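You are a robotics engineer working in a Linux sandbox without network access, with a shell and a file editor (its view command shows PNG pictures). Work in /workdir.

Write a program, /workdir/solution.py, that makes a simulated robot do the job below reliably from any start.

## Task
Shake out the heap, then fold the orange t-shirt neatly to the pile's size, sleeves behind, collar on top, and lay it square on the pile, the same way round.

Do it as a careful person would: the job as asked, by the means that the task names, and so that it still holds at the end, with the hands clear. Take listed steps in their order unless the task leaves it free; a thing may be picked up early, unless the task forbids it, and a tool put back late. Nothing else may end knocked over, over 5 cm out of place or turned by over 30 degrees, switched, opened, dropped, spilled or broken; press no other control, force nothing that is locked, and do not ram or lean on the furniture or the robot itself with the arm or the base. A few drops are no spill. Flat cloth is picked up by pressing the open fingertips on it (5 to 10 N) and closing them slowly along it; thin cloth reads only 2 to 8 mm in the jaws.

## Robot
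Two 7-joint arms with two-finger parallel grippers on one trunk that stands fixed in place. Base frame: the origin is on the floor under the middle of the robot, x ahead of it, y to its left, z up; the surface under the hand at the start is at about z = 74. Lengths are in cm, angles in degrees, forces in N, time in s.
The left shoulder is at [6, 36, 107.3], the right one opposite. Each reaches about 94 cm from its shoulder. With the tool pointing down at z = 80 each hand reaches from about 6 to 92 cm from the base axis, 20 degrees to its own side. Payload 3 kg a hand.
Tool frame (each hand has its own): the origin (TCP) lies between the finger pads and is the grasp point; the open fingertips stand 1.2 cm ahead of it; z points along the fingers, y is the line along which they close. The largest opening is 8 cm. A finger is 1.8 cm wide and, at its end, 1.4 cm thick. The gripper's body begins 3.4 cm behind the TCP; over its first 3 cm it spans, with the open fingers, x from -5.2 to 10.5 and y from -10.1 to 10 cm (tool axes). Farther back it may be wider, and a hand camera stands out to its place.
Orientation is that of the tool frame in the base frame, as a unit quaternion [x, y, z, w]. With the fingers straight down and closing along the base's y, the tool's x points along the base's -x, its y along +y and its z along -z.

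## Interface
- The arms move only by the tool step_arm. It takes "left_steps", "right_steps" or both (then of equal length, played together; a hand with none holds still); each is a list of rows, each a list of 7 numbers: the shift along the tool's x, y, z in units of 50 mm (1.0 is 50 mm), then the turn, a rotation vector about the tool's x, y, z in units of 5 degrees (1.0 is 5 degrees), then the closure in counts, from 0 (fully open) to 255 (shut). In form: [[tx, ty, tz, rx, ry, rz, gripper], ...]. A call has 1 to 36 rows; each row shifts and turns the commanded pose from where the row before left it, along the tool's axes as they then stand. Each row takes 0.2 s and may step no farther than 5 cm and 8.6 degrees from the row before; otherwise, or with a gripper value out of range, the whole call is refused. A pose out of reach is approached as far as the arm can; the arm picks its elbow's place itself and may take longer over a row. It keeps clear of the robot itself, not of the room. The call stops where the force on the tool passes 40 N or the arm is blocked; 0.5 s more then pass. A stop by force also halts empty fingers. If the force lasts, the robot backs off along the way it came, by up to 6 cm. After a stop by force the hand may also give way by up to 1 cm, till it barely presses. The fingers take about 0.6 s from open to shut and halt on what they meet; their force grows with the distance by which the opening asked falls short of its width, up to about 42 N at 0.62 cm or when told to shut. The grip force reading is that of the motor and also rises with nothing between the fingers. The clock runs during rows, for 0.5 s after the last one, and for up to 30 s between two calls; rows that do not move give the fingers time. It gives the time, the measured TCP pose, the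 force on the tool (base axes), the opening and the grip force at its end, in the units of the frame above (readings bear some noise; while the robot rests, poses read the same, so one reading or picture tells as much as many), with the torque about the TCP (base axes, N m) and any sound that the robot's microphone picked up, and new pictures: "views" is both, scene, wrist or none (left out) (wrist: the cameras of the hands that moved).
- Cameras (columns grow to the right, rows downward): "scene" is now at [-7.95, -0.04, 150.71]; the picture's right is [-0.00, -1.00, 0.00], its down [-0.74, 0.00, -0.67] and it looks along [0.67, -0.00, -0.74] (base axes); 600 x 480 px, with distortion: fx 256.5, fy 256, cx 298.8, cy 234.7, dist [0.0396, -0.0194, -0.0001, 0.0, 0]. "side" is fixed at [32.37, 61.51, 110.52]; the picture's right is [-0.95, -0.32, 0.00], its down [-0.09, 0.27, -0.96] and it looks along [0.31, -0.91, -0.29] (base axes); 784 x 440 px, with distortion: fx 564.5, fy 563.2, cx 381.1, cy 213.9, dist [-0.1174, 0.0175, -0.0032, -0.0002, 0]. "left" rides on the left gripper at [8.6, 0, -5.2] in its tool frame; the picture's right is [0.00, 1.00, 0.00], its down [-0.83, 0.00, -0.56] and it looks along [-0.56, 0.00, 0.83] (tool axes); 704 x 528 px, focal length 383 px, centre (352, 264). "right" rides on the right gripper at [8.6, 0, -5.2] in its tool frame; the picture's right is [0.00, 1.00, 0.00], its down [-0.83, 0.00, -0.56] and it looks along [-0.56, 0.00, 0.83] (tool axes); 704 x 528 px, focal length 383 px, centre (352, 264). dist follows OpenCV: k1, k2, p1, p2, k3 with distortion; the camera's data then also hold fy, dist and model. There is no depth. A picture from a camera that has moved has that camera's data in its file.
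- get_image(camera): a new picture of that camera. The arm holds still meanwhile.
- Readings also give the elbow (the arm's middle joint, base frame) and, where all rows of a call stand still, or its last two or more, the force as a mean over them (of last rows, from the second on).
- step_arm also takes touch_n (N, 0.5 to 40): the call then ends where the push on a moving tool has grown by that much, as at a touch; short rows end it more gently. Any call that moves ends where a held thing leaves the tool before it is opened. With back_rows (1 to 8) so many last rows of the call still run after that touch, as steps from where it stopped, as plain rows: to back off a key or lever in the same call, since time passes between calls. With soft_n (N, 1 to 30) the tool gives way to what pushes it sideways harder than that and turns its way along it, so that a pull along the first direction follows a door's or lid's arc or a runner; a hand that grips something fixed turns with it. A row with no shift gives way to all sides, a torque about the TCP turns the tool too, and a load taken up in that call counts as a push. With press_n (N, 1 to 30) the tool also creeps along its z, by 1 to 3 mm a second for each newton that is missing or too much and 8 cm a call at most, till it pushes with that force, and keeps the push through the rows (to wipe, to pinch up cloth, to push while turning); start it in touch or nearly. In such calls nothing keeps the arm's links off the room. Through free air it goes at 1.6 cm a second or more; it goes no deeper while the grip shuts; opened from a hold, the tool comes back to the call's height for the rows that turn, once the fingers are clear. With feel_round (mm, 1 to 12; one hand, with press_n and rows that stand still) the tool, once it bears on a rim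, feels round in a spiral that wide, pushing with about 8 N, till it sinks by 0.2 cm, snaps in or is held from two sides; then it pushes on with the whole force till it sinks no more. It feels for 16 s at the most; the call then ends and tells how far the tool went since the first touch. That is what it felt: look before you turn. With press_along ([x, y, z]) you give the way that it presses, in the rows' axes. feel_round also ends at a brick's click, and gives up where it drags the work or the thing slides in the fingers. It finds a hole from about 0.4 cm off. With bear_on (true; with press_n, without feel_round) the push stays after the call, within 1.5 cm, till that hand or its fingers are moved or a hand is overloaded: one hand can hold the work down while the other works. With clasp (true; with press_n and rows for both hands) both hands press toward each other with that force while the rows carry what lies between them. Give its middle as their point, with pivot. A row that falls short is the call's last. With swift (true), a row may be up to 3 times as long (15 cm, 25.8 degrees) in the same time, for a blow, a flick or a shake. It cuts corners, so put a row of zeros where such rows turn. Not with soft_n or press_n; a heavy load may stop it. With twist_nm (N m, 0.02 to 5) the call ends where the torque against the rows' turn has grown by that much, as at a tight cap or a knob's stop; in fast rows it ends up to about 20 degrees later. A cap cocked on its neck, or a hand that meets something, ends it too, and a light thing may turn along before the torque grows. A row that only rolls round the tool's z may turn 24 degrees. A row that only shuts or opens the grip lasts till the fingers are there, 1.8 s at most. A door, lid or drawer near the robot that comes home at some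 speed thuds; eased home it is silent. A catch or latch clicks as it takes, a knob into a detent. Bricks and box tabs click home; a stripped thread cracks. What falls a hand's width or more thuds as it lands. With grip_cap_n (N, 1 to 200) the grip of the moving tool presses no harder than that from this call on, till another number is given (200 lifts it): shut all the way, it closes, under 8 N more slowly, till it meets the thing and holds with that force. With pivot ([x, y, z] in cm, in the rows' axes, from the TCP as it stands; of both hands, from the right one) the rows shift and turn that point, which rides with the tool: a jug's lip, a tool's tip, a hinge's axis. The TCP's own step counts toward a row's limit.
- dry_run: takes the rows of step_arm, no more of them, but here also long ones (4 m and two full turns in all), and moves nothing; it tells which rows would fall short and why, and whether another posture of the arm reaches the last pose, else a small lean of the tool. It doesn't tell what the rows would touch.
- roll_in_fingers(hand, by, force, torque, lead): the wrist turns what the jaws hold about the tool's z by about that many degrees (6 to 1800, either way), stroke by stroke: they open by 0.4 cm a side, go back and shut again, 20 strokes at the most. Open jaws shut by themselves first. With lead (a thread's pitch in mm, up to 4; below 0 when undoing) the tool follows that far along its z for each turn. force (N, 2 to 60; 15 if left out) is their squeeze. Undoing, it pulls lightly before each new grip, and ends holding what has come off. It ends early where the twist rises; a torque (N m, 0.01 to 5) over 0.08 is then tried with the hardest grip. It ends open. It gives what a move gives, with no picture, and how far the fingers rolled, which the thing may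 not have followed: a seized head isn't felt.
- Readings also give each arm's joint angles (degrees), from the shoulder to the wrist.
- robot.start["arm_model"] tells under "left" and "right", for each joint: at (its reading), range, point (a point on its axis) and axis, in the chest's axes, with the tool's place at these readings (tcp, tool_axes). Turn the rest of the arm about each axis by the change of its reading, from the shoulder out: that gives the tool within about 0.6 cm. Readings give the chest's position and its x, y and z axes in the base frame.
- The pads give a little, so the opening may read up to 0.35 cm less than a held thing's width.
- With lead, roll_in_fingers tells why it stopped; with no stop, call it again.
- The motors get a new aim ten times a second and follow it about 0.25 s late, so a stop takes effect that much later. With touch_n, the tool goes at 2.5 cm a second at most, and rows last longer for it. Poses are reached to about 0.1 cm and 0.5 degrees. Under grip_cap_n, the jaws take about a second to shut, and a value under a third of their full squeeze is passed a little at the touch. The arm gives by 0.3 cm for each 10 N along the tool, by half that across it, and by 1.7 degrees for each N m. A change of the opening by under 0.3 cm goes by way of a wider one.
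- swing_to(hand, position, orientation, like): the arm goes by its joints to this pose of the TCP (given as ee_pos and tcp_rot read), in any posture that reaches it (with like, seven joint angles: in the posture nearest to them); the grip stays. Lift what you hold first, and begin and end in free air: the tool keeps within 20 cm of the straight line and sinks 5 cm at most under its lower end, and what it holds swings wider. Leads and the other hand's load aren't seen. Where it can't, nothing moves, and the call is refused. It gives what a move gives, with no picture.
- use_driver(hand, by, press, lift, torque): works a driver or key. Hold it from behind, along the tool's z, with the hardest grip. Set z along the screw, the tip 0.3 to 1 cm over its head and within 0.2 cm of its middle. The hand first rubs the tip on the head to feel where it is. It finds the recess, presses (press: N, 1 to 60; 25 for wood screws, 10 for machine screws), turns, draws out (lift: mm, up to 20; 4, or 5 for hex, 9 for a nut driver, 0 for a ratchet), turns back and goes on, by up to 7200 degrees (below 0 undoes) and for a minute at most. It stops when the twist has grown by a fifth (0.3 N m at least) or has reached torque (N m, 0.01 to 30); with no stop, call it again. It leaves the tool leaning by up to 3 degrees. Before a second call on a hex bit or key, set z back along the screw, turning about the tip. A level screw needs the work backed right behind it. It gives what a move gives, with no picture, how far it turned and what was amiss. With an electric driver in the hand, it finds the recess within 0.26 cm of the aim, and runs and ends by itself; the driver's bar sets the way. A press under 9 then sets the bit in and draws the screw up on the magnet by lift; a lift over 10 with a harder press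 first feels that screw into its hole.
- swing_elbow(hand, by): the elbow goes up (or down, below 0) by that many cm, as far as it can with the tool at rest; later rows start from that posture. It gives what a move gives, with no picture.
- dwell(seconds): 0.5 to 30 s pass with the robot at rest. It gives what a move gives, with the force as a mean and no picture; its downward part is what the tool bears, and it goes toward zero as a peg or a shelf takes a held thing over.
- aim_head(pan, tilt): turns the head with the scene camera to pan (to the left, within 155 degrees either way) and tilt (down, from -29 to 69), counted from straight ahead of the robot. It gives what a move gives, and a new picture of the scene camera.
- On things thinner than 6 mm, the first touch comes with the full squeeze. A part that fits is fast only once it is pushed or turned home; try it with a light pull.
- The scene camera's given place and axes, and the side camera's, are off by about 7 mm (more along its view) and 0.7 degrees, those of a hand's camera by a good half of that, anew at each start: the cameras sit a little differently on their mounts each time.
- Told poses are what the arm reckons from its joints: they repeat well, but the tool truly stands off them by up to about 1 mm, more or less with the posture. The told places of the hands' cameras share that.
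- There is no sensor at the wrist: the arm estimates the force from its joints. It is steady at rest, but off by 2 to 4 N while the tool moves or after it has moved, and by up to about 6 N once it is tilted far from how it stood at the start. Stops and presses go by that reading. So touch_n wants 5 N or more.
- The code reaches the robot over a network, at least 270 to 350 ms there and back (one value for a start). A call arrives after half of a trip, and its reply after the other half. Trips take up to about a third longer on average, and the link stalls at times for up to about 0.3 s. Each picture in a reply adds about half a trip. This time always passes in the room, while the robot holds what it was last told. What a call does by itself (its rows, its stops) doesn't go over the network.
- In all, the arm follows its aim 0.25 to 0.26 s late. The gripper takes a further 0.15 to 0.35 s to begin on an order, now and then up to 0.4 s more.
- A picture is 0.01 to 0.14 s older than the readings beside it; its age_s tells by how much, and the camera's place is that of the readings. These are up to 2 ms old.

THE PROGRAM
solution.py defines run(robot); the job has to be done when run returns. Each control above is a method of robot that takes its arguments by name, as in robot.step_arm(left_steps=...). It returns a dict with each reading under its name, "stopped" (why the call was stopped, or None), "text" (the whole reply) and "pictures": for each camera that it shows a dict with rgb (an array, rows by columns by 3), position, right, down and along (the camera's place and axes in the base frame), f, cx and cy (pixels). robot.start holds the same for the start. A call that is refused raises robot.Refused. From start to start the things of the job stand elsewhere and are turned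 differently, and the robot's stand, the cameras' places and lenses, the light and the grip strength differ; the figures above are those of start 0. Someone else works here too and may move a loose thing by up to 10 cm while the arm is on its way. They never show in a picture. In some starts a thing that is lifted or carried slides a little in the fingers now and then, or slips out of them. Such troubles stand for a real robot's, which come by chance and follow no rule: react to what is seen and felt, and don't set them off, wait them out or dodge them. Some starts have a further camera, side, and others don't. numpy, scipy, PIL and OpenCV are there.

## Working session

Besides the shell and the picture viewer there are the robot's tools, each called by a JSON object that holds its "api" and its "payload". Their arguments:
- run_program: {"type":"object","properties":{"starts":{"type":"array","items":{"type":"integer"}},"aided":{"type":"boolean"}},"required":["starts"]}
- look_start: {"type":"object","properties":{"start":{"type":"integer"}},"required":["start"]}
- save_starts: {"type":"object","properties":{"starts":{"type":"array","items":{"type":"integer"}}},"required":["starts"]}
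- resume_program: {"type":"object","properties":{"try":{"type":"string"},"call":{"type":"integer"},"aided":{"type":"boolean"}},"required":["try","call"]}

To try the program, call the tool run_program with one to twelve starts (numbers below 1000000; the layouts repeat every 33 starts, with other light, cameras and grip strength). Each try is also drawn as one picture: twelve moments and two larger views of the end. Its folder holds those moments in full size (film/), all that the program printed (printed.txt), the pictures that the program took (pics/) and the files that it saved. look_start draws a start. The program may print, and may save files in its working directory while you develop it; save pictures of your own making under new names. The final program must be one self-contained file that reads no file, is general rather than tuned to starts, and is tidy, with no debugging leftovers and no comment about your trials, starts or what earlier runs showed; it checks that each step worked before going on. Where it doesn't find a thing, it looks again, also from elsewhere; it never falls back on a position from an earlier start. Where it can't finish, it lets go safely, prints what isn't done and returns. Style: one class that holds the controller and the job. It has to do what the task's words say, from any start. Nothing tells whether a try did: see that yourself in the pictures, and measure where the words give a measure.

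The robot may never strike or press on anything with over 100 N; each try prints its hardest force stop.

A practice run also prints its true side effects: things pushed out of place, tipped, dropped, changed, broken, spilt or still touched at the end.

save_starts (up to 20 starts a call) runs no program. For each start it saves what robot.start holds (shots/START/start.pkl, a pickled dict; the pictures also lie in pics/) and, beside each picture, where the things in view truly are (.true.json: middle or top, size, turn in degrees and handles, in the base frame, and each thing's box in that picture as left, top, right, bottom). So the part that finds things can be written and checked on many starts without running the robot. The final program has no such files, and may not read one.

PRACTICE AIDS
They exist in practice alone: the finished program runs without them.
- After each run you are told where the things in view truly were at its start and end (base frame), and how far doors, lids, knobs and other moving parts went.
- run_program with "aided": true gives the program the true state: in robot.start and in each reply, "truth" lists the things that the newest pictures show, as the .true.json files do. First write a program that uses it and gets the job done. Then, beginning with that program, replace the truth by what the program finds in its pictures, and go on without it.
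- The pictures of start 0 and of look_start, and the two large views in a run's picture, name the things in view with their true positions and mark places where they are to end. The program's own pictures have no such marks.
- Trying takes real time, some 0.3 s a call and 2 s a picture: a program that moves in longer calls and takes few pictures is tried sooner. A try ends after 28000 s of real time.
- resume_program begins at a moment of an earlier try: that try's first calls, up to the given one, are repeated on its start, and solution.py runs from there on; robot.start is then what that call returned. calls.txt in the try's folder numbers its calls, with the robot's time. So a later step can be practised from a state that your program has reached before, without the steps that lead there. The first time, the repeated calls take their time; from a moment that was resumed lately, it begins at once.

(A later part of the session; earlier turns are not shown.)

View /workdir/tmp/a.png

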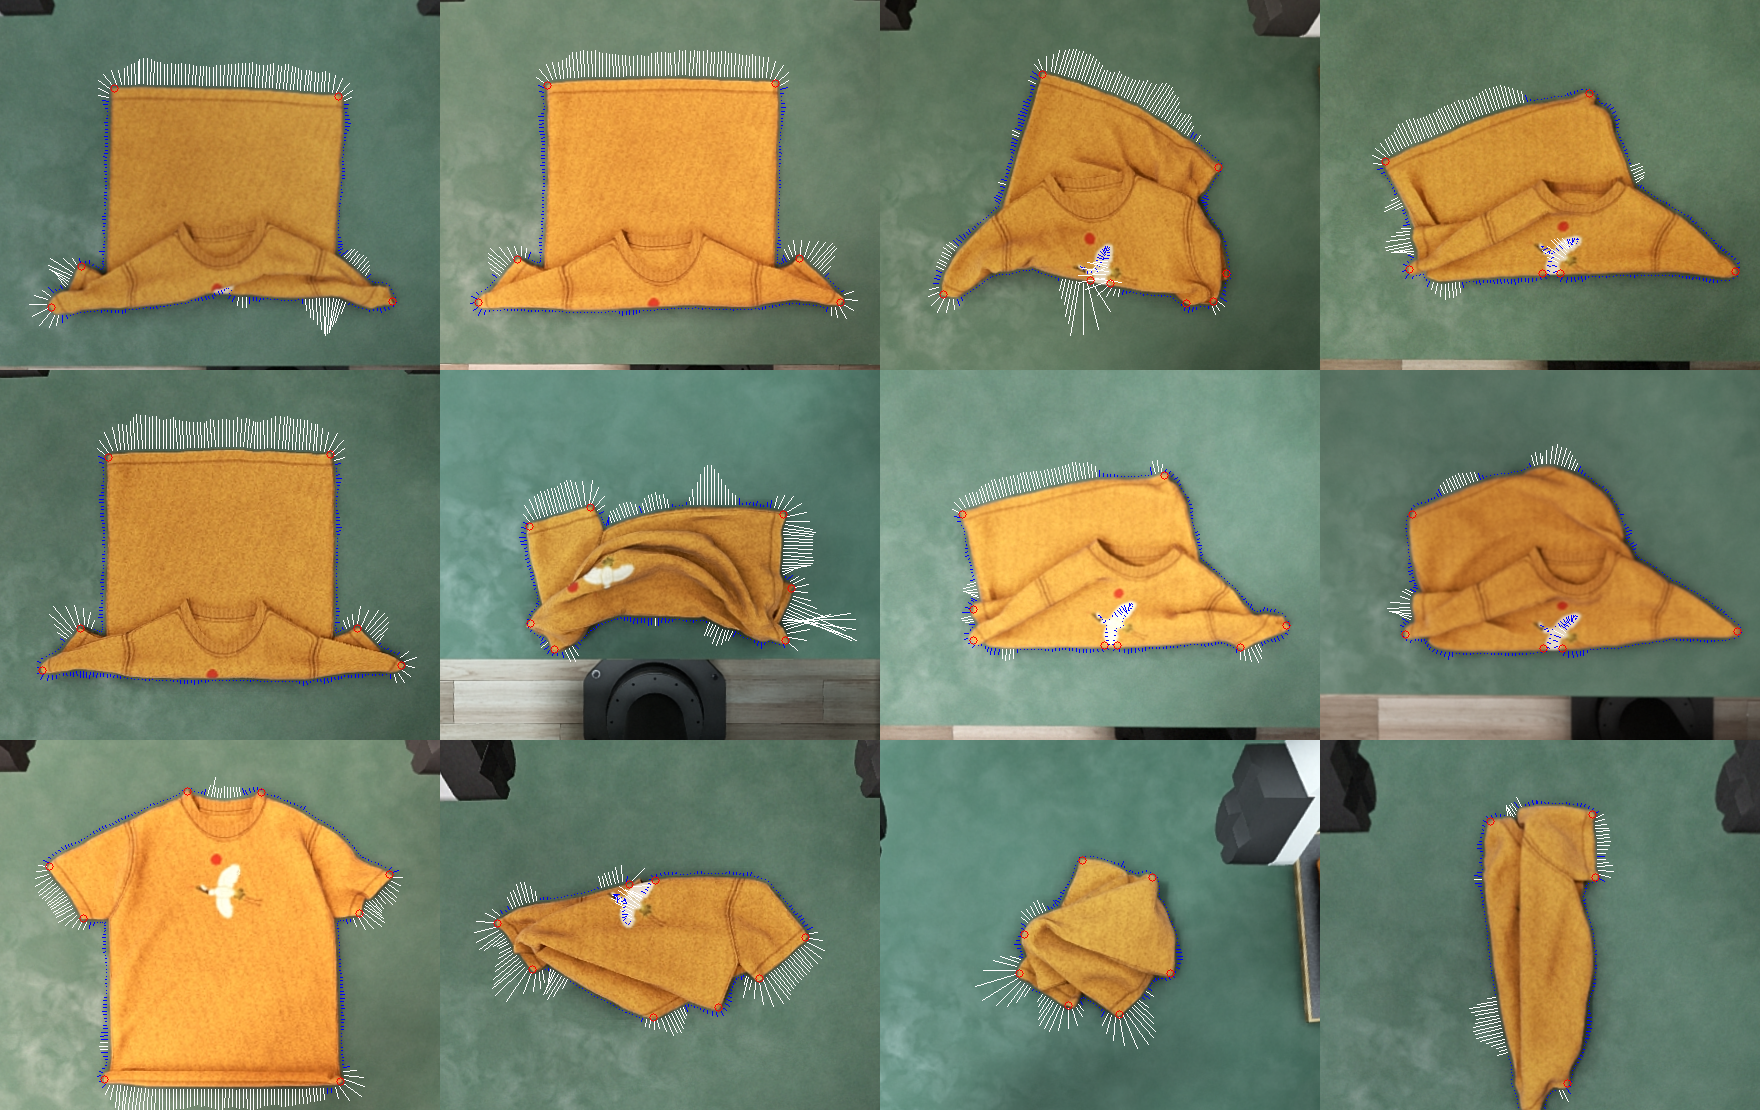

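```bash
cd /workdir; ls; ls dev tmp runs | head -120; cat dev/main.py
```

```text
dev
pics
runs
shots
solution.py
start0
tmp
dev:
base.py
e1.py
e2.py
e3.py
main.py
vis.py

runs:
003_start0
004_start0
005_start0
006_start0
007_start0
007_start1
007_start13
007_start18
007_start29
007_start5
008_start0
008_start13
008_start16
008_start18
008_start2
008_start29
008_start5
008_start8
009_start13

tmp:
a.png
b.png
geo.py
kin.py
log.txt
m.png
m.py
mock.py
ov.png
ov.py
t1.py
tab.json
tab.py
"""Shake out a heaped t-shirt, fold it to the size of the pile and lay it on the pile.

Lengths are in cm and angles in degrees, in the robot's base frame.
"""
from types import SimpleNamespace

import cv2
import numpy as np
from scipy import ndimage as ndi
from scipy.spatial.transform import Rotation as Rot

HANDS = ("left", "right")
SHOULDER = {"left": np.array([6.0, 36.0, 107.3]), "right": np.array([6.0, -36.0, 107.3])}
EASY_YAW = {"left": -75.0, "right": 65.0}   # the middle of each wrist's range
VIEW_YAW = {"left": -180.0, "right": 180.0}
FINGERTIP = 1.2        # fingertips ahead of the TCP
TABLE_Z = 74.0
CAMERA_PITCH = 34.0    # between a hand's camera and its fingers
SCALE = 7              # pixels per cm in a top view
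MAP_CORNER = np.array([125.0, 100.0])
MAP_SIZE = (110, 200)
STEP = 0.5             # between the points of an outline


def unit(v):
    return v / np.maximum(np.linalg.norm(v, axis=-1, keepdims=True), 1e-9)


def left_of(v):
    return np.stack([-v[..., 1], v[..., 0]], -1)


def heading(v):
    return float(np.degrees(np.arctan2(v[1], v[0])))


def direction(angle):
    return np.array([np.cos(np.radians(angle)), np.sin(np.radians(angle))])


def nearest_turn(angle, near, period=180.0):
    """The angle, changed by whole periods, that lies nearest to `near`."""
    return near + (angle - near + period / 2) % period - period / 2


def to_cm(pixels):
    return MAP_CORNER - np.asarray(pixels, float)[..., ::-1] / SCALE


def to_pixels(points):
    return (MAP_CORNER - np.asarray(points, float))[..., ::-1] * SCALE


def sample(image, points):
    """A top view's values at points of the table."""
    pixels = to_pixels(points)
    return ndi.map_coordinates(image, [pixels[..., 1], pixels[..., 0]], order=1)


def colours_at(picture, points):
    """What a picture shows at a grid of points in the base frame; black outside of it."""
    ray = points - np.asarray(picture["position"])
    depth = np.maximum(ray @ np.asarray(picture["along"]), 1e-3)
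    x, y = ray @ np.asarray(picture["right"]) / depth, ray @ np.asarray(picture["down"]) / depth
    if picture.get("dist") is not None:
        k1, k2, p1, p2, k3 = picture["dist"]
        r = np.minimum(x * x + y * y, 3.0)
        gain = 1 + k1 * r + k2 * r ** 2 + k3 * r ** 3
        x, y = (x * gain + 2 * p1 * x * y + p2 * (r + 2 * x * x),
                y * gain + 2 * p2 * x * y + p1 * (r + 2 * y * y))
    column = np.clip(picture["f"] * x + picture["cx"], -9, 9999)
    row = np.clip((picture.get("fy") or picture["f"]) * y + picture["cy"], -9, 9999)
    return cv2.remap(np.asarray(picture["rgb"], np.uint8), column.astype(np.float32),
                     row.astype(np.float32), cv2.INTER_LINEAR)


def top_view(picture, z):
    """A picture as a map of the level plane at height z."""
    rows, columns = np.indices((MAP_SIZE[0] * SCALE, MAP_SIZE[1] * SCALE))
    plane = to_cm(np.stack([columns, rows], -1))
    return colours_at(picture, np.dstack([plane, np.full(rows.shape, z)]))


def is_orange(image):
    red, green, blue = cv2.split(cv2.GaussianBlur(image.astype(np.float32), (0, 0), 0.8) + 3)
    return (red > 1.18 * green) & (red > 1.9 * blue) & (red > 35)


def patches(mask, least_area):
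    """The separate patches of a top view's mask, with their holes filled."""
    solid = cv2.morphologyEx(mask.astype(np.uint8), cv2.MORPH_OPEN, np.ones((3, 3), np.uint8))
    found = []
    for contour in cv2.findContours(solid, cv2.RETR_EXTERNAL, cv2.CHAIN_APPROX_NONE)[0]:
        area = cv2.contourArea(contour) / SCALE ** 2
        if area < least_area:
            continue
        filled = cv2.drawContours(np.zeros_like(solid), [contour], 0, 1, -1)
        line = ndi.gaussian_filter1d(to_cm(contour[:, 0]), 1.5, axis=0, mode="wrap")
        if cv2.contourArea(line.astype(np.float32), True) < 0:
            line = line[::-1]
        line = np.vstack([line, line[:1]])
        run = np.r_[0, np.cumsum(np.linalg.norm(np.diff(line, axis=0), axis=1))]
        even = np.arange(0, run[-1], STEP)
        outline = np.stack([np.interp(even, run, line[:, k]) for k in (0, 1)], 1)
        centre = to_cm(np.argwhere(filled).mean(0)[::-1])
        found.append(SimpleNamespace(mask=filled, outline=outline, area=area, centre=centre))
    return found


def corners(patch, radius=3.0):
    """The tips of an outline, with their way inward and the share of cloth around them."""
    span = np.arange(-radius, radius + 0.01, 0.25)
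    disc = np.stack(np.meshgrid(span, span), -1).reshape(-1, 2)
    disc = disc[np.linalg.norm(disc, axis=1) <= radius]
    inside = sample(patch.mask.astype(np.float32), patch.outline[:, None] + disc)
    share = ndi.gaussian_filter1d(inside.mean(1), 1.0, mode="wrap")
    tips = np.flatnonzero((share == ndi.minimum_filter1d(share, 11, mode="wrap")) & (share < 0.44))
    return [SimpleNamespace(index=i, at=patch.outline[i], inward=unit(inside[i] @ disc),
                            share=share[i]) for i in tips]


def stitching(patch, image):
    """How clearly a dark line of stitches runs inside each point of an outline."""
    shade = ndi.gaussian_filter(np.log(image[..., :2].sum(-1, dtype=np.float32) + 10), 0.6)
    line = ndi.gaussian_filter1d(patch.outline, 1.0, axis=0, mode="wrap")
    inward = left_of(unit(np.roll(line, -3, 0) - np.roll(line, 3, 0)))
    depths = np.arange(0.5, 2.95, 0.1)
    band = sample(shade, line[:, None] + depths[:, None] * inward[:, None])
    band = ndi.uniform_filter1d(band, 7, axis=0, mode="wrap")
    dip = np.minimum(band[:, :-10], band[:, 10:]) - band[:, 5:-5]
    return dip.max(1)
```

```bash
cd /workdir; cat dev/base.py dev/vis.py; echo ------; cat dev/e2.py; echo ------; cat dev/e3.py
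```

```text
import time, pickle
import numpy as np, cv2
from scipy.spatial.transform import Rotation as Rot

OPEN, SHUT = 0, 255
HANDS = ("left", "right")

def down(yaw=0.0, pitch=0.0, roll=0.0):
    """fingers down, turned by yaw about z; pitch>0 points the fingers ahead, roll>0 to the left (before yaw)"""
    return Rot.from_euler("z", yaw, degrees=True)*Rot.from_euler("y", -pitch, degrees=True)*Rot.from_euler("x", roll, degrees=True)*Rot.from_quat([0,1,0,0])

_print=print
def print(*a):
    with open("log.txt","a") as f: _print(*a,file=f)
def reach(h,p,yaw,grip=None):
    v=np.array(p,float)-[6,36 if h=="left" else -36,107.3]; r=np.hypot(*v[:2])
    for t in np.radians(np.arange(0,56,2.)):
        if np.hypot(r-20.7*np.sin(t)-8.8*np.cos(t),v[2]+20.7*np.cos(t)-8.8*np.sin(t))<68: break
    return (np.array(p,float),Rot.from_rotvec(t*np.array([v[1],-v[0],0])/r)*down(yaw),grip)
def run(robot):
    import traceback
    try: main(robot)
    except Exception as e: print(traceback.format_exc()); _print("EXC",repr(e)[:200])
class Base:
    def __init__(s, robot):
        s.robot = robot; s.r = robot.start
        s.grip = {h: (SHUT if s.r[h+"_finger_gap"] < 2.0 else int(round(255*(1-s.r[h+"_finger_gap"]/8)))) for h in HANDS}
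        s.grip = {h: max(0,g) for h,g in s.grip.items()}
        s.t0 = time.time(); s.n=0
    def pos(s, h): return np.array(s.r[h+"_ee_pos"], float)
    def rot(s, h): return Rot.from_quat(s.r[h+"_tcp_rot"])
    def log(s, tag=""):
        r = s.r; s.n+=1
        print(f"#{s.n} [{time.time()-s.t0:.0f}s t={r['time']}] {tag}", "stop:",str(r["stopped"])[11:75], *[f"| {h[0]} {r[h+'_ee_pos']} F{r[h+'_force']} gap {r[h+'_finger_gap']}" for h in HANDS])
        if r.get("pictures"): s.truth()
    def truth(s):
        t = s.r.get("truth")
        if isinstance(t, dict): t = t.get("things")
        for x in t or []:
            if "own_corners" in x:
                print("     ", {k:v for k,v in x.items() if k in ("own_corners","lies_open","neck","top_z")}); return x
    def move(s, left=None, right=None, step=4.5, turn=8.0, hold=0, tag="", **kw):
        """left/right: list of (pos, rot, grip) waypoints; None keeps"""
        ways = {h: ([w] if isinstance(w, tuple) else w) for h, w in zip(HANDS, (left, right)) if w is not None}
        cur = {h: (s.pos(h), s.rot(h), s.grip[h]) for h in ways}
        rows = {h: [] for h in ways}
        for i in range(max(map(len, ways.values()))):
            goal = {}; n = 1
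            for h, w in ways.items():
                g = tuple(w[min(i, len(w)-1)]) + (None,)*4
                goal[h] = tuple(c if v is None else v for c, v in zip(cur[h], g))
                if g[3]: n = max(n, g[3])
                else: n = max(n, np.ceil(np.linalg.norm(np.array(goal[h][0])-cur[h][0])/step), np.ceil(np.degrees((cur[h][1].inv()*goal[h][1]).magnitude())/turn))
            n = int(n)
            for h in ways:
                p, R, g = cur[h]; d = (np.array(goal[h][0], float)-p)/n; w = (R.inv()*goal[h][1]).as_rotvec()/n
                for k in range(n):
                    rows[h].append([*map(float, R.inv().apply(d)/5), *map(float, np.degrees(w)/5), int(round(g+(goal[h][2]-g)*(k+1)/n))])
                    R = R*Rot.from_rotvec(w)
                cur[h] = (np.array(goal[h][0], float), goal[h][1], goal[h][2])
        for h in ways: rows[h] += [[0]*6+[cur[h][2]]]*hold
        N = len(next(iter(rows.values()))); views = kw.pop("views", None)
        for a in range(0, N, 36):
            if views and a+36 >= N: kw["views"] = views
            s.r = s.robot.step_arm(**{h+"_steps": rows[h][a:a+36] for h in ways}, **kw)
            for h in ways: s.grip[h] = rows[h][a:a+36][-1][6]
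            s.log(tag)
            if s.r["stopped"]: break
        if not s.r["stopped"] and "press_n" not in kw and any(np.linalg.norm(s.pos(h)-cur[h][0])>1.5 for h in ways): print("SHORT",s.r["text"].split("head pan")[-1])
        return s.r
    def go(s, h, *w, **kw): return s.move(**{h: list(w)}, **kw)
    def pic(s, cam):
        s.r = {**s.r, **s.robot.get_image(camera=cam)}; s.log("pic "+cam); return s.r["pictures"][cam]
    def pinch(s, width=4.0, z0=80, force=7, n=6, **g):
        gr=int(255*(1-width/8))
        s.move(**{h:[reach(h,[x,y,z0+9],a,gr),reach(h,[x,y,z0],a)] for h,(x,y,a) in g.items()},tag='over')
        s.move(**{h:[([x,y,74.8],)] for h,(x,y,a) in g.items()},touch_n=6,step=1,tag='touch')
        s.move(**{h:[(s.pos(h)+[0,0,-.02],None,None,3),(s.pos(h)+[0,0,-.08],None,255,n)] for h in g},press_n=force,hold=3,tag='shut')
    def shake(s,hands,amp=12,n=2,**kw):
        s.move(**{h:[(s.pos(h)+[0,0,d],None,None,1) for k in range(n) for d in (-amp,-amp,0,0)] for h in hands},swift=True,tag='shake',**kw)
from scipy import ndimage as ndi
def project(p,P):
    P=np.asarray(P,float)-np.asarray(p['position'])
    z=P@np.asarray(p['along']); x=P@np.asarray(p['right'])/z; y=P@np.asarray(p['down'])/z
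    if 'dist' in p:
        k1,k2,p1,p2,k3=p['dist']; r=np.minimum(x*x+y*y,3); s=1+k1*r+k2*r*r+k3*r**3
        x,y=x*s+2*p1*x*y+p2*(r+2*x*x),y*s+p1*(r+2*y*y)+2*p2*x*y
    u=np.stack([p['f']*x+p['cx'],p.get('fy',p['f'])*y+p['cy']],-1)
    u[z<=0]=-1e4
    return u
S=6; X1=120; Y1=90
def top(p,z=74.3):
    X,Y=np.meshgrid(X1-np.arange(105*S)/S,Y1-np.arange(185*S)/S,indexing='ij')
    u=project(p,np.stack([X,Y,0*X+z],-1)).astype(np.float32)
    return cv2.remap(np.asarray(p['rgb'],np.uint8),u[...,0],u[...,1],cv2.INTER_LINEAR)
def cm(px): px=np.asarray(px,float); return np.stack([X1-px[...,1]/S,Y1-px[...,0]/S],-1)
def pix(p): p=np.asarray(p,float); return np.round(np.stack([(Y1-p[...,1])*S,(X1-p[...,0])*S],-1)).astype(np.int32)
def orange(im):
    f=cv2.GaussianBlur(im.astype(np.float32),(0,0),.8)+3
    return (f[...,0]>1.15*f[...,1])&(f[...,0]>1.9*f[...,2])&(f[...,0]>35)
def outline(p,near):
    im=top(p); m=ndi.binary_opening(ndi.binary_fill_holes(orange(im)),iterations=2)
    cs=[cm(c[:,0]) for c in cv2.findContours(m.astype(np.uint8),cv2.RETR_EXTERNAL,cv2.CHAIN_APPROX_NONE)[0] if cv2.contourArea(c)>100*S*S]
    c=min(cs,key=lambda c:np.linalg.norm(c.mean(0)-near))
    c=ndi.gaussian_filter1d(c,1.5,axis=0,mode='wrap'); c=np.vstack([c,c[:1]])
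    d=np.r_[0,np.cumsum(np.linalg.norm(np.diff(c,axis=0),axis=1))]; t=np.arange(0,d[-1],.5)
    return np.stack([np.interp(t,d,c[:,0]),np.interp(t,d,c[:,1])],1),im
def unit(v): return v/np.linalg.norm(v,axis=-1,keepdims=True)
def inward(c,i,d=2.2):
    g=np.stack(np.meshgrid(np.arange(-4,4.1,.5),np.arange(-4,4.1,.5)),-1).reshape(-1,2); g=g[np.linalg.norm(g,axis=1)<4]
    ins=[v for v in g if cv2.pointPolygonTest(c.astype(np.float32),tuple(map(float,c[i]+v)),False)>0]
    u=unit(np.mean(ins,0)); return c[i]+d*u,u
def ang(v): return np.degrees(np.arctan2(v[1],v[0]))
def wrap(a,c,per=180): return c+(a-c+per/2)%per-per/2
------
def look(b,Y,first=()):
    b.move(left=[*([(None,None,130,1),(b.pos('left')+[0,0,.1],None,None,2),(b.pos('left')+[0,0,10],)] if 'left' in first else [()]*3),([55,Y,124],down(0,-25),0)],
           right=[*([(None,None,130,1),(b.pos('right')+[0,0,.1],None,None,2),(b.pos('right')+[0,0,10],)] if 'right' in first else [()]*3),([45,-28,112],down(60),0)])
    return outline(b.pic('left'),[60,Y])[0]
def two(b,c,i,j,Y):
    p,q=inward(c,i)[0],inward(c,j)[0]
    if (p-q)@[.2,1]<0: p,q=q,p
    a=ang(p-q)-90; a=wrap(a,0,360); d=np.linalg.norm(p-q)
    b.pinch(left=(*p,a-90),right=(*q,a+90),z0=78)
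    m=(p+q)/2
    both=lambda x,z:[reach('left',[x,Y+d/2,z],-90),reach('right',[x,Y-d/2,z],90)]
    def way(*w,**kw): b.move(left=[a for a,_ in w],right=[a for _,a in w],**kw)
    way([([*p,90],),([*q,90],)],both(58,120),views='scene')
    e=(54-d)/2
    b.move(left=[(b.pos('left')+[0,e,0],)],right=[(b.pos('right')-[0,e,0],)],touch_n=5,step=1,views='scene',tag='stretch')
    d=b.pos('left')[1]-b.pos('right')[1]-2.5
    way(both(58,120))
    b.shake(HANDS,amp=9,views='scene')
    way(both(78,112),both(39,78))
    return b.pos('left')[:2],b.pos('right')[:2]
def main(robot):
    b=Base(robot); print('wall',time.time()); t=b.truth()
    T=robot.start['truth']; T=T['things'] if isinstance(T,dict) else T
    Y=[x for x in T if 'board' in x['name']][0]['centre'][1]+48
    o=np.array(t['own_corners'][3][:2]); p=o+[-1.5,-2]
    b.move(right=([45,-28,112],down(60)))
    b.pinch(left=(*p,-25),z0=80)
    b.go('left',([*p,100],),reach('left',[52,Y-10,128],-25),views='scene')
    b.shake(['left'],amp=9,views='scene')
    b.go('left',reach('left',[52,Y-22,116],-25),([58,Y+24,79],down(-25)))
    end=b.pos('left')[:2]
    c=look(b,Y,['left'])
    i=np.argmax(np.linalg.norm(c-end,axis=1)); j=np.argmax(np.linalg.norm(c-c[i],axis=1))
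    l,r=two(b,c,i,j,Y)
    c=look(b,Y,HANDS)
    print('wall',time.time())
------
def look(b,Y,first=()):
    b.move(left=[*([(None,None,130,1),(b.pos('left')+[0,0,.1],None,None,2),(b.pos('left')+[0,0,10],)] if 'left' in first else [()]*3),([55,Y,124],down(0,-25),0)],
           right=[*([(None,None,130,1),(b.pos('right')+[0,0,.1],None,None,2),(b.pos('right')+[0,0,10],)] if 'right' in first else [()]*3),([45,-28,112],down(60),0)])
    return outline(b.pic('left'),[60,Y])[0]

def way(b,*w,**kw): b.move(left=[a for a,_ in w],right=[a for _,a in w],**kw)
def main(robot):
    b=Base(robot); Y=13
    p,q=np.array([66.8,26.3]),np.array([66.9,-1.3]); d=np.linalg.norm(p-q)
    b.pinch(left=(*p,-90),right=(*q,90),z0=77.5,width=4)
    print(b.r['text']); b.pic('left')
    both=lambda x,z:[reach('left',[x,Y+d/2,z],-90),reach('right',[x,Y-d/2,z],90)]
    way(b,both(64,88),both(58,124),views='scene')
    b.move(left=[(b.pos('left')+[0,4,0],)],right=[(b.pos('right')-[0,4,0],)],touch_n=5,step=1,tag='stretch')
    d=b.pos('left')[1]-b.pos('right')[1]-1.5
    way(b,both(58,126))
    b.shake(HANDS,amp=8,views='scene')
    way(b,both(82,117),both(38,77.5))
    look(b,Y,HANDS)
```

View /workdir/start0/pics/000_scene.png

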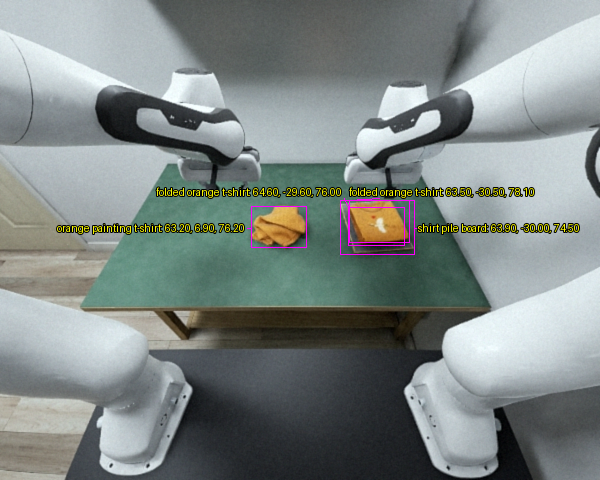

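View /workdir/runs/009_start13/pics/042_left.png

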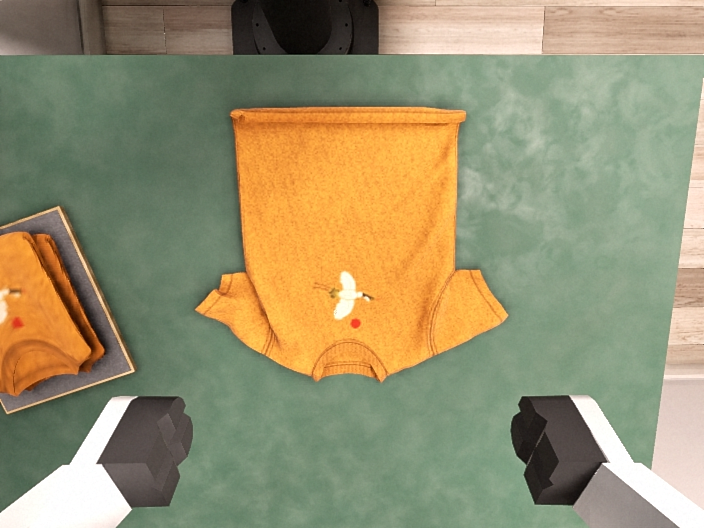

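View /workdir/tmp/a.png

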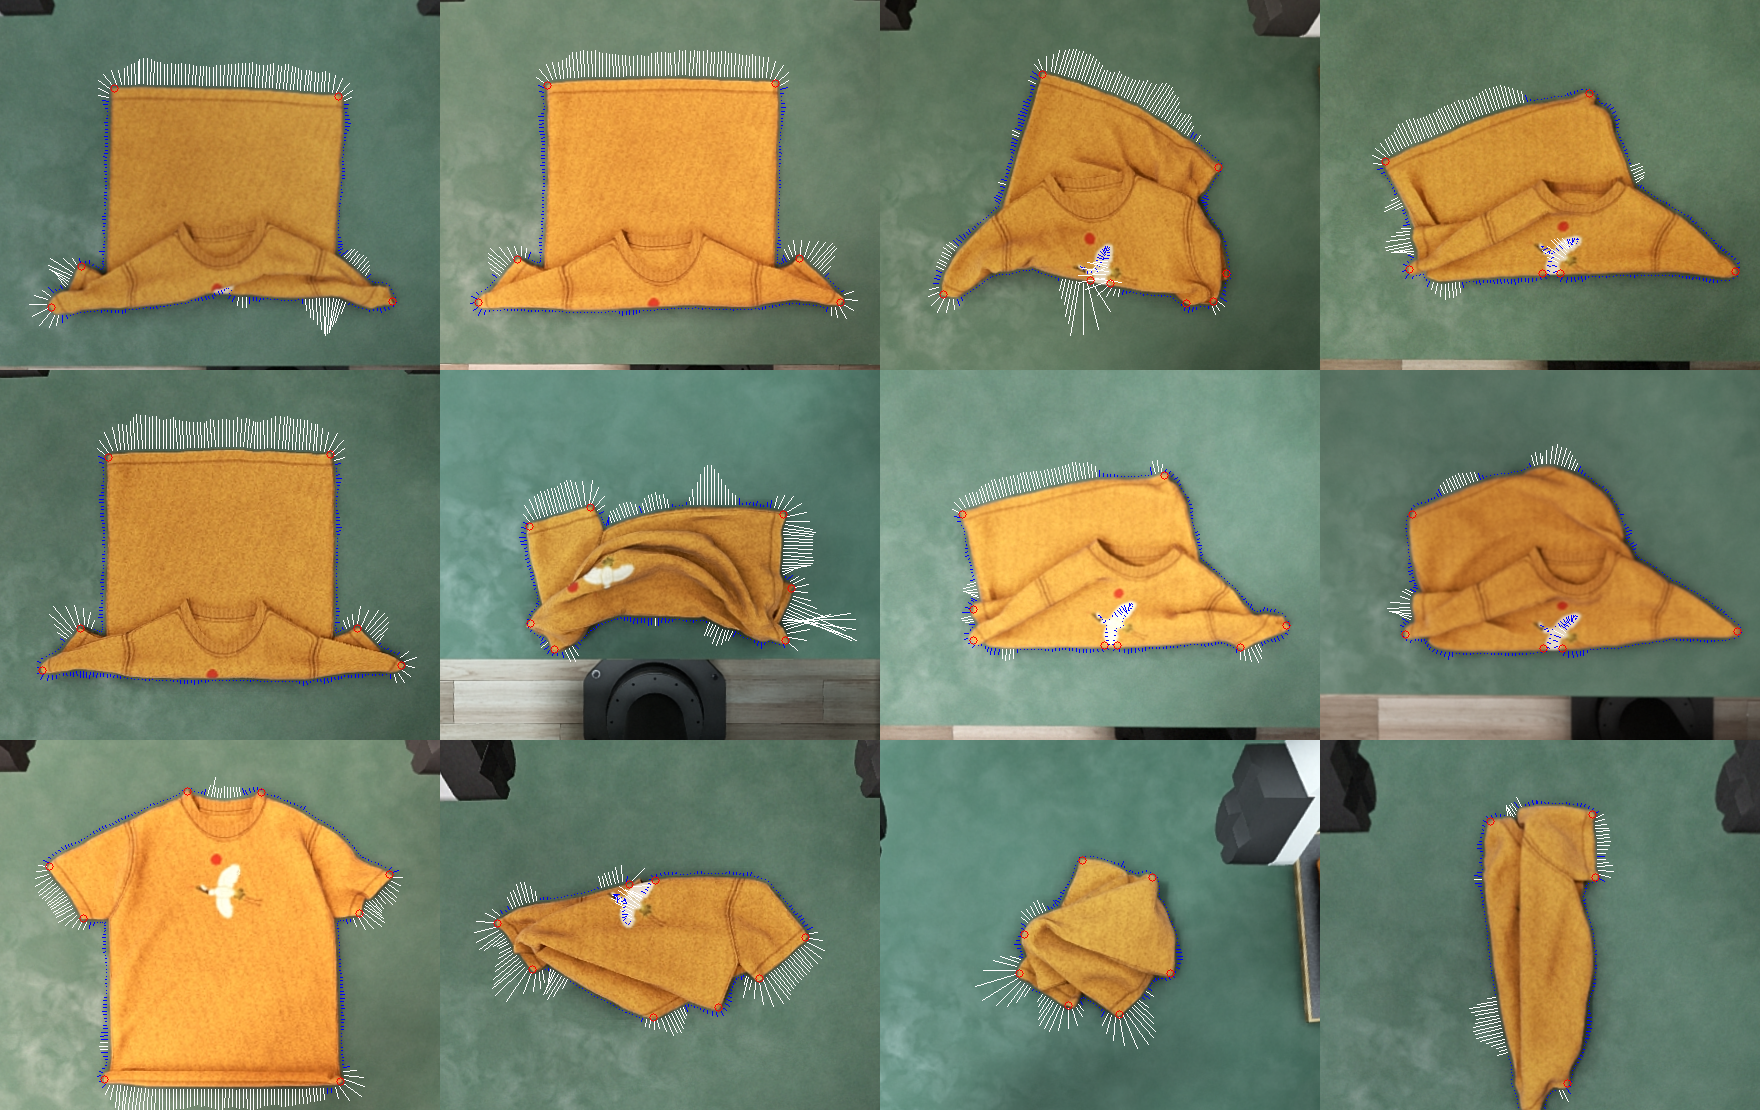

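```bash
cd /workdir; cat tmp/mock.py tmp/m.py tmp/kin.py tmp/geo.py; cat tmp/tab.json | head -c 3500; ls runs/009_start13 runs/009_start13/pics | head -40
```

```text
import sys,pickle,json,runpy,numpy as np,os
from geo import load
from scipy.spatial.transform import Rotation as Rot
class Mock:
    class Refused(Exception): pass
    def __init__(s):
        s.start=pickle.load(open('/workdir/shots/0/start.pkl','rb')); s.start['truth']=json.load(open('/workdir/shots/0/pics/000_scene.true.json'))['things']; s.r=dict(s.start)
        s.P=dict(s.start['pictures']); s.P['left']=load('/workdir/runs/005_start0/pics/010_left.png')
    def step_arm(s,views=None,swift=False,**kw):
        r=s.r=dict(s.r); r['stopped']=None
        for h in('left','right'):
            rows=kw.get(h+'_steps')
            if rows is None: continue
            assert 1<=len(rows)<=36; json.dumps(rows)
            p=np.array(r[h+'_ee_pos']); R=Rot.from_quat(r[h+'_tcp_rot'])
            for w in rows:
                k=3 if swift else 1
                assert np.linalg.norm(w[:3])<=k and np.linalg.norm(w[3:6])*5<=8.6*k and 0<=w[6]<=255,w
                p=p+R.apply(w[:3])*5; R=R*Rot.from_rotvec(np.radians(w[3:6])*5)
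            if p[2]<75.4: p[2]=75.4
            r[h+'_ee_pos']=p.round(2).tolist(); r[h+'_tcp_rot']=R.as_quat().tolist(); r[h+'_finger_gap']=max(.3,round(8*(1-w[6]/255),2)); n=len(rows)
        r['time']=round(r['time']+n*.2+.9,1); r['pictures']=s.P if views else {}
        return r
    def get_image(s,camera): return {'pictures':{camera:s.P[camera]},'stopped':None,'text':''}
    def aim_head(s,**k): return {**s.r,'pictures':s.P}
    def dwell(s,**k): return s.r
if __name__=='__main__':
    if os.path.exists('log.txt'): os.remove('log.txt')
    runpy.run_path('/workdir/solution.py')['run'](Mock()); print(open('log.txt').read()[-400:])
import sys,cv2,numpy as np,glob,os
# montage: m.py cols width files...
cols=int(sys.argv[1]); W=int(sys.argv[2]); fs=sys.argv[3:]
ims=[]
H=int(W*.78)
for f in fs:
    im=cv2.imread(f); s=min(W/im.shape[1],H/im.shape[0]); im=cv2.resize(im,None,fx=s,fy=s,interpolation=cv2.INTER_AREA if s<1 else cv2.INTER_CUBIC)
    c=np.zeros((H,W,3),np.uint8); c[:im.shape[0],:im.shape[1]]=im[:H,:W]
    cv2.putText(c,f.replace('runs/','').replace('pics/','').replace('.png','')[-36:],(3,14),0,.45,(255,0,255),1); ims.append(c)
while len(ims)%cols: ims.append(ims[0]*0)
cv2.imwrite(os.environ.get('O','/workdir/tmp/m.png'),np.vstack([np.hstack(ims[i:i+cols]) for i in range(0,len(ims),cols)]))
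import numpy as np,pickle,sys
sys.path.insert(0,'/workdir/dev')
from base import down,Rot
M=pickle.load(open('/workdir/shots/0/start.pkl','rb'))['arm_model']
def fk(h,q):
    m=M[h]; R=np.eye(3); t=np.zeros(3); P=[];A=[]
    for p,a,q0,qq in zip(m['point'],m['axis'],m['at'],q):
        p=np.array(p)+[0,0,107.3]; a=np.array(a); P.append(R@p+t); A.append(R@a)
        r=Rot.from_rotvec(a/np.linalg.norm(a)*np.radians(qq-q0)).as_matrix()
        t=t+R@(p-r@p); R=R@r
    return R@(np.array(m['tcp'])+[0,0,107.3])+t, R@np.array(m['tool_axes']).T, np.array(P),np.array(A)
def ik(h,p,R,q=None):
    m=M[h]; q=np.array(m['at'] if q is None else q,float); lo,hi=np.array(m['range']).T
    for i in range(150):
        t,r,P,A=fk(h,q); e=np.r_[(p-t)/30,(R*Rot.from_matrix(r).inv()).as_rotvec()]
        if np.linalg.norm(e)<1e-3: break
        J=np.vstack([np.cross(A,t-P).T/30,A.T]); d=J.T@np.linalg.solve(J@J.T+.002*np.eye(6),e)
        d*=min(1,.12/np.abs(d).max()); q=np.clip(q+np.degrees(d),lo,hi)
    return q,np.linalg.norm(e),P
if __name__=='__main__':
    for z in (75.5,90,105,115,125,135,145):
      out=[]
      for pitch in(-25,0,20,40,60):
        ok=[r for r in range(20,104,2) if ik('right',np.array([6+r,-36,z]),down(0,pitch))[1]<.005]
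        out.append((pitch,ok[0],ok[-1]) if ok else None)
      print(z,out)
    for p,R in [((55,15,95),down(60,90)),((50,5,95),down(60,90)),((55,15,95),down(70,60)),((45,-5,95),down(50,70))]:
        q,e,P=ik('right',np.array(p),R); print(q.round(),e,P[[3,4,6]].round())
import numpy as np,cv2,json,pickle
def project(p,P):
    P=np.asarray(P,float)-np.asarray(p['position'])
    z=P@np.asarray(p['along']); x=P@np.asarray(p['right'])/z; y=P@np.asarray(p['down'])/z
    if 'dist' in p:
        k1,k2,p1,p2,k3=p['dist']; r=np.minimum(x*x+y*y,3); s=1+k1*r+k2*r*r+k3*r**3
        x,y=x*s+2*p1*x*y+p2*(r+2*x*x),y*s+p1*(r+2*y*y)+2*p2*x*y
    u=np.stack([p['f']*x+p['cx'],p.get('fy',p['f'])*y+p['cy']],-1)
    u[z<=0]=-1e4
    return u
def top(p,z=74,x=(20,110),y=(-80,80),s=6):
    X,Y=np.meshgrid(x[1]-np.arange(int((x[1]-x[0])*s))/s,y[1]-np.arange(int((y[1]-y[0])*s))/s,indexing='ij')
    u=project(p,np.stack([X,Y,0*X+z],-1)).astype(np.float32)
    return cv2.remap(p['rgb'],u[...,0],u[...,1],cv2.INTER_CUBIC)
def load(f):
    p=json.load(open(f.replace('.png','.json'))); p['rgb']=cv2.imread(f)[...,::-1].copy(); return p
def save(f,im): cv2.imwrite(f,im[...,::-1] if im.ndim==3 else im)
{"0": [[31.0, 114.5, -62.5, 69.5], [63.5, -30.5], 7.0], "1": [[23.951963424682617, 105.4229736328125, -64.61407470703125, 65.17276000976562], [57.4, -38.6], 15.0], "2": [[25.000015258789062, 105.0, -64.99999237060547, 62.99999237060547], [55.5, -26.2], -17.0], "3": [[25.256210327148438, 106.16142272949219, -63.24292755126953, 65.02327728271484], [59.7, -27.4], 21.0], "4": [[0.5, 130.0, -109.5, 110.0], [55.9, -24.5], -5.0], "5": [[24.5, 106.5, -65.5, 65.0], [58.1, -31.9], -4.0], "6": [[35.0, 117.0, -56.5, 74.0], [68.0, -22.6], 30.0], "7": [[33.732139587402344, 113.3671646118164, -83.10912322998047, 43.15936279296875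], [68.0, -48.9], 29.0], "8": [[29.466007232666016, 108.91463470458984, -55.697654724121094, 70.19525909423828], [62.7, -26.6], 15.0], "9": [[25.5, 109.5, -57.0, 75.0], [59.3, -26.7], -4.0], "10": [[29.220823287963867, 109.21621704101562, -57.593387603759766, 69.19268798828125], [64.6, -27.5], 0.0], "11": [[23.23070526123047, 101.67881774902344, -64.64984893798828, 62.37023162841797], [59.0, -26.1], -17.0], "12": [[29.0, 110.0, -54.0, 75.5], [64.3, -22.3], 13.0], "13": [[29.10999298095703, 109.78191375732422, -63.3995475769043, 64.75089263916016], [65.7, -36.0], 20.0], "14": [[30.29637908935547, 111.76709747314453, -61.79758834838867, 67.45155334472656], [62.7, -23.1], -8.0], "15": [[24.0, 106.0, -65.5, 64.0], [58.8, -28.1], -32.0], "16": [[23.5, 103.5, -64.0, 65.0], [59.7, -32.0], 13.0], "17": [[28.5, 109.5, -75.0, 53.5], [64.3, -39.5], -29.0], "18": [[25.729732513427734, 108.40401458740234, -67.91941833496094, 62.79447937011719], [56.4, -36.2], -26.0], "19": [[30.0, 109.49998474121094, -90.49999237060547, 36.49999237060547], [62.6, -62.7], 9.0], "20": [[24.14936065673828, 104.9787826538086, -60.02421188354492, 69.57022094726562], [56.3, -33.4], 14.0], "21": [[0.5, 130.0, -109.5, 110.0], [61.3, -17.8], -21.0], "22": [[24.0, 105.5, -60.5, 70.0], [58.7, -32.3], -11.0], "23": [[23.5, 103.5, -64.0, 64.5], [56.1, -35.9], -19.0], "24": [[25.0, 105.49998474121094, -64.49999237060547, 62.49999237060547], [56.1, -27.2], -4.0], "25": [[28.22467041015625, 108.25198364257812, -63.668678283691406, 64.42212677001953], [61.4, -35.0], -7.0], "26": [[25.5, 107.49998474121094, -59.5, 70.49996948242188], [58.4, -31.5], 7.0], "27": [[23.62212371826172, 106.53404998779297, -60.306396484375, 71.30313110351562], [58.3, -28.5], -25.0], "28": [[24.0, 104.0, -64.5, 63.5], [58.8, -35.9], 7.0], "29":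 [[34.99999237060547, 118.4999771118164, -77.49999237060547, 54.999977111816406], [68.5, -48.6], 6.0], "30": [[24.5, 107.0, -65.0, 65.5], [59.3, -34.0], 1.0], "31": [[24.5, 106.5, -62.0, 67.5], [59.0, -24.1], 27.0], "32": [[29.0, 109.0, -59.0, 68.5], [61.8, -27.2], 19.0]}runs/009_start13:
calls.txt
film
film.png
log.txt
pics
printed.txt
solution.py

runs/009_start13/pics:
034_left.json
034_left.png
035_scene.json
035_scene.png
038_scene.json
038_scene.png
042_left.json
042_left.png
```

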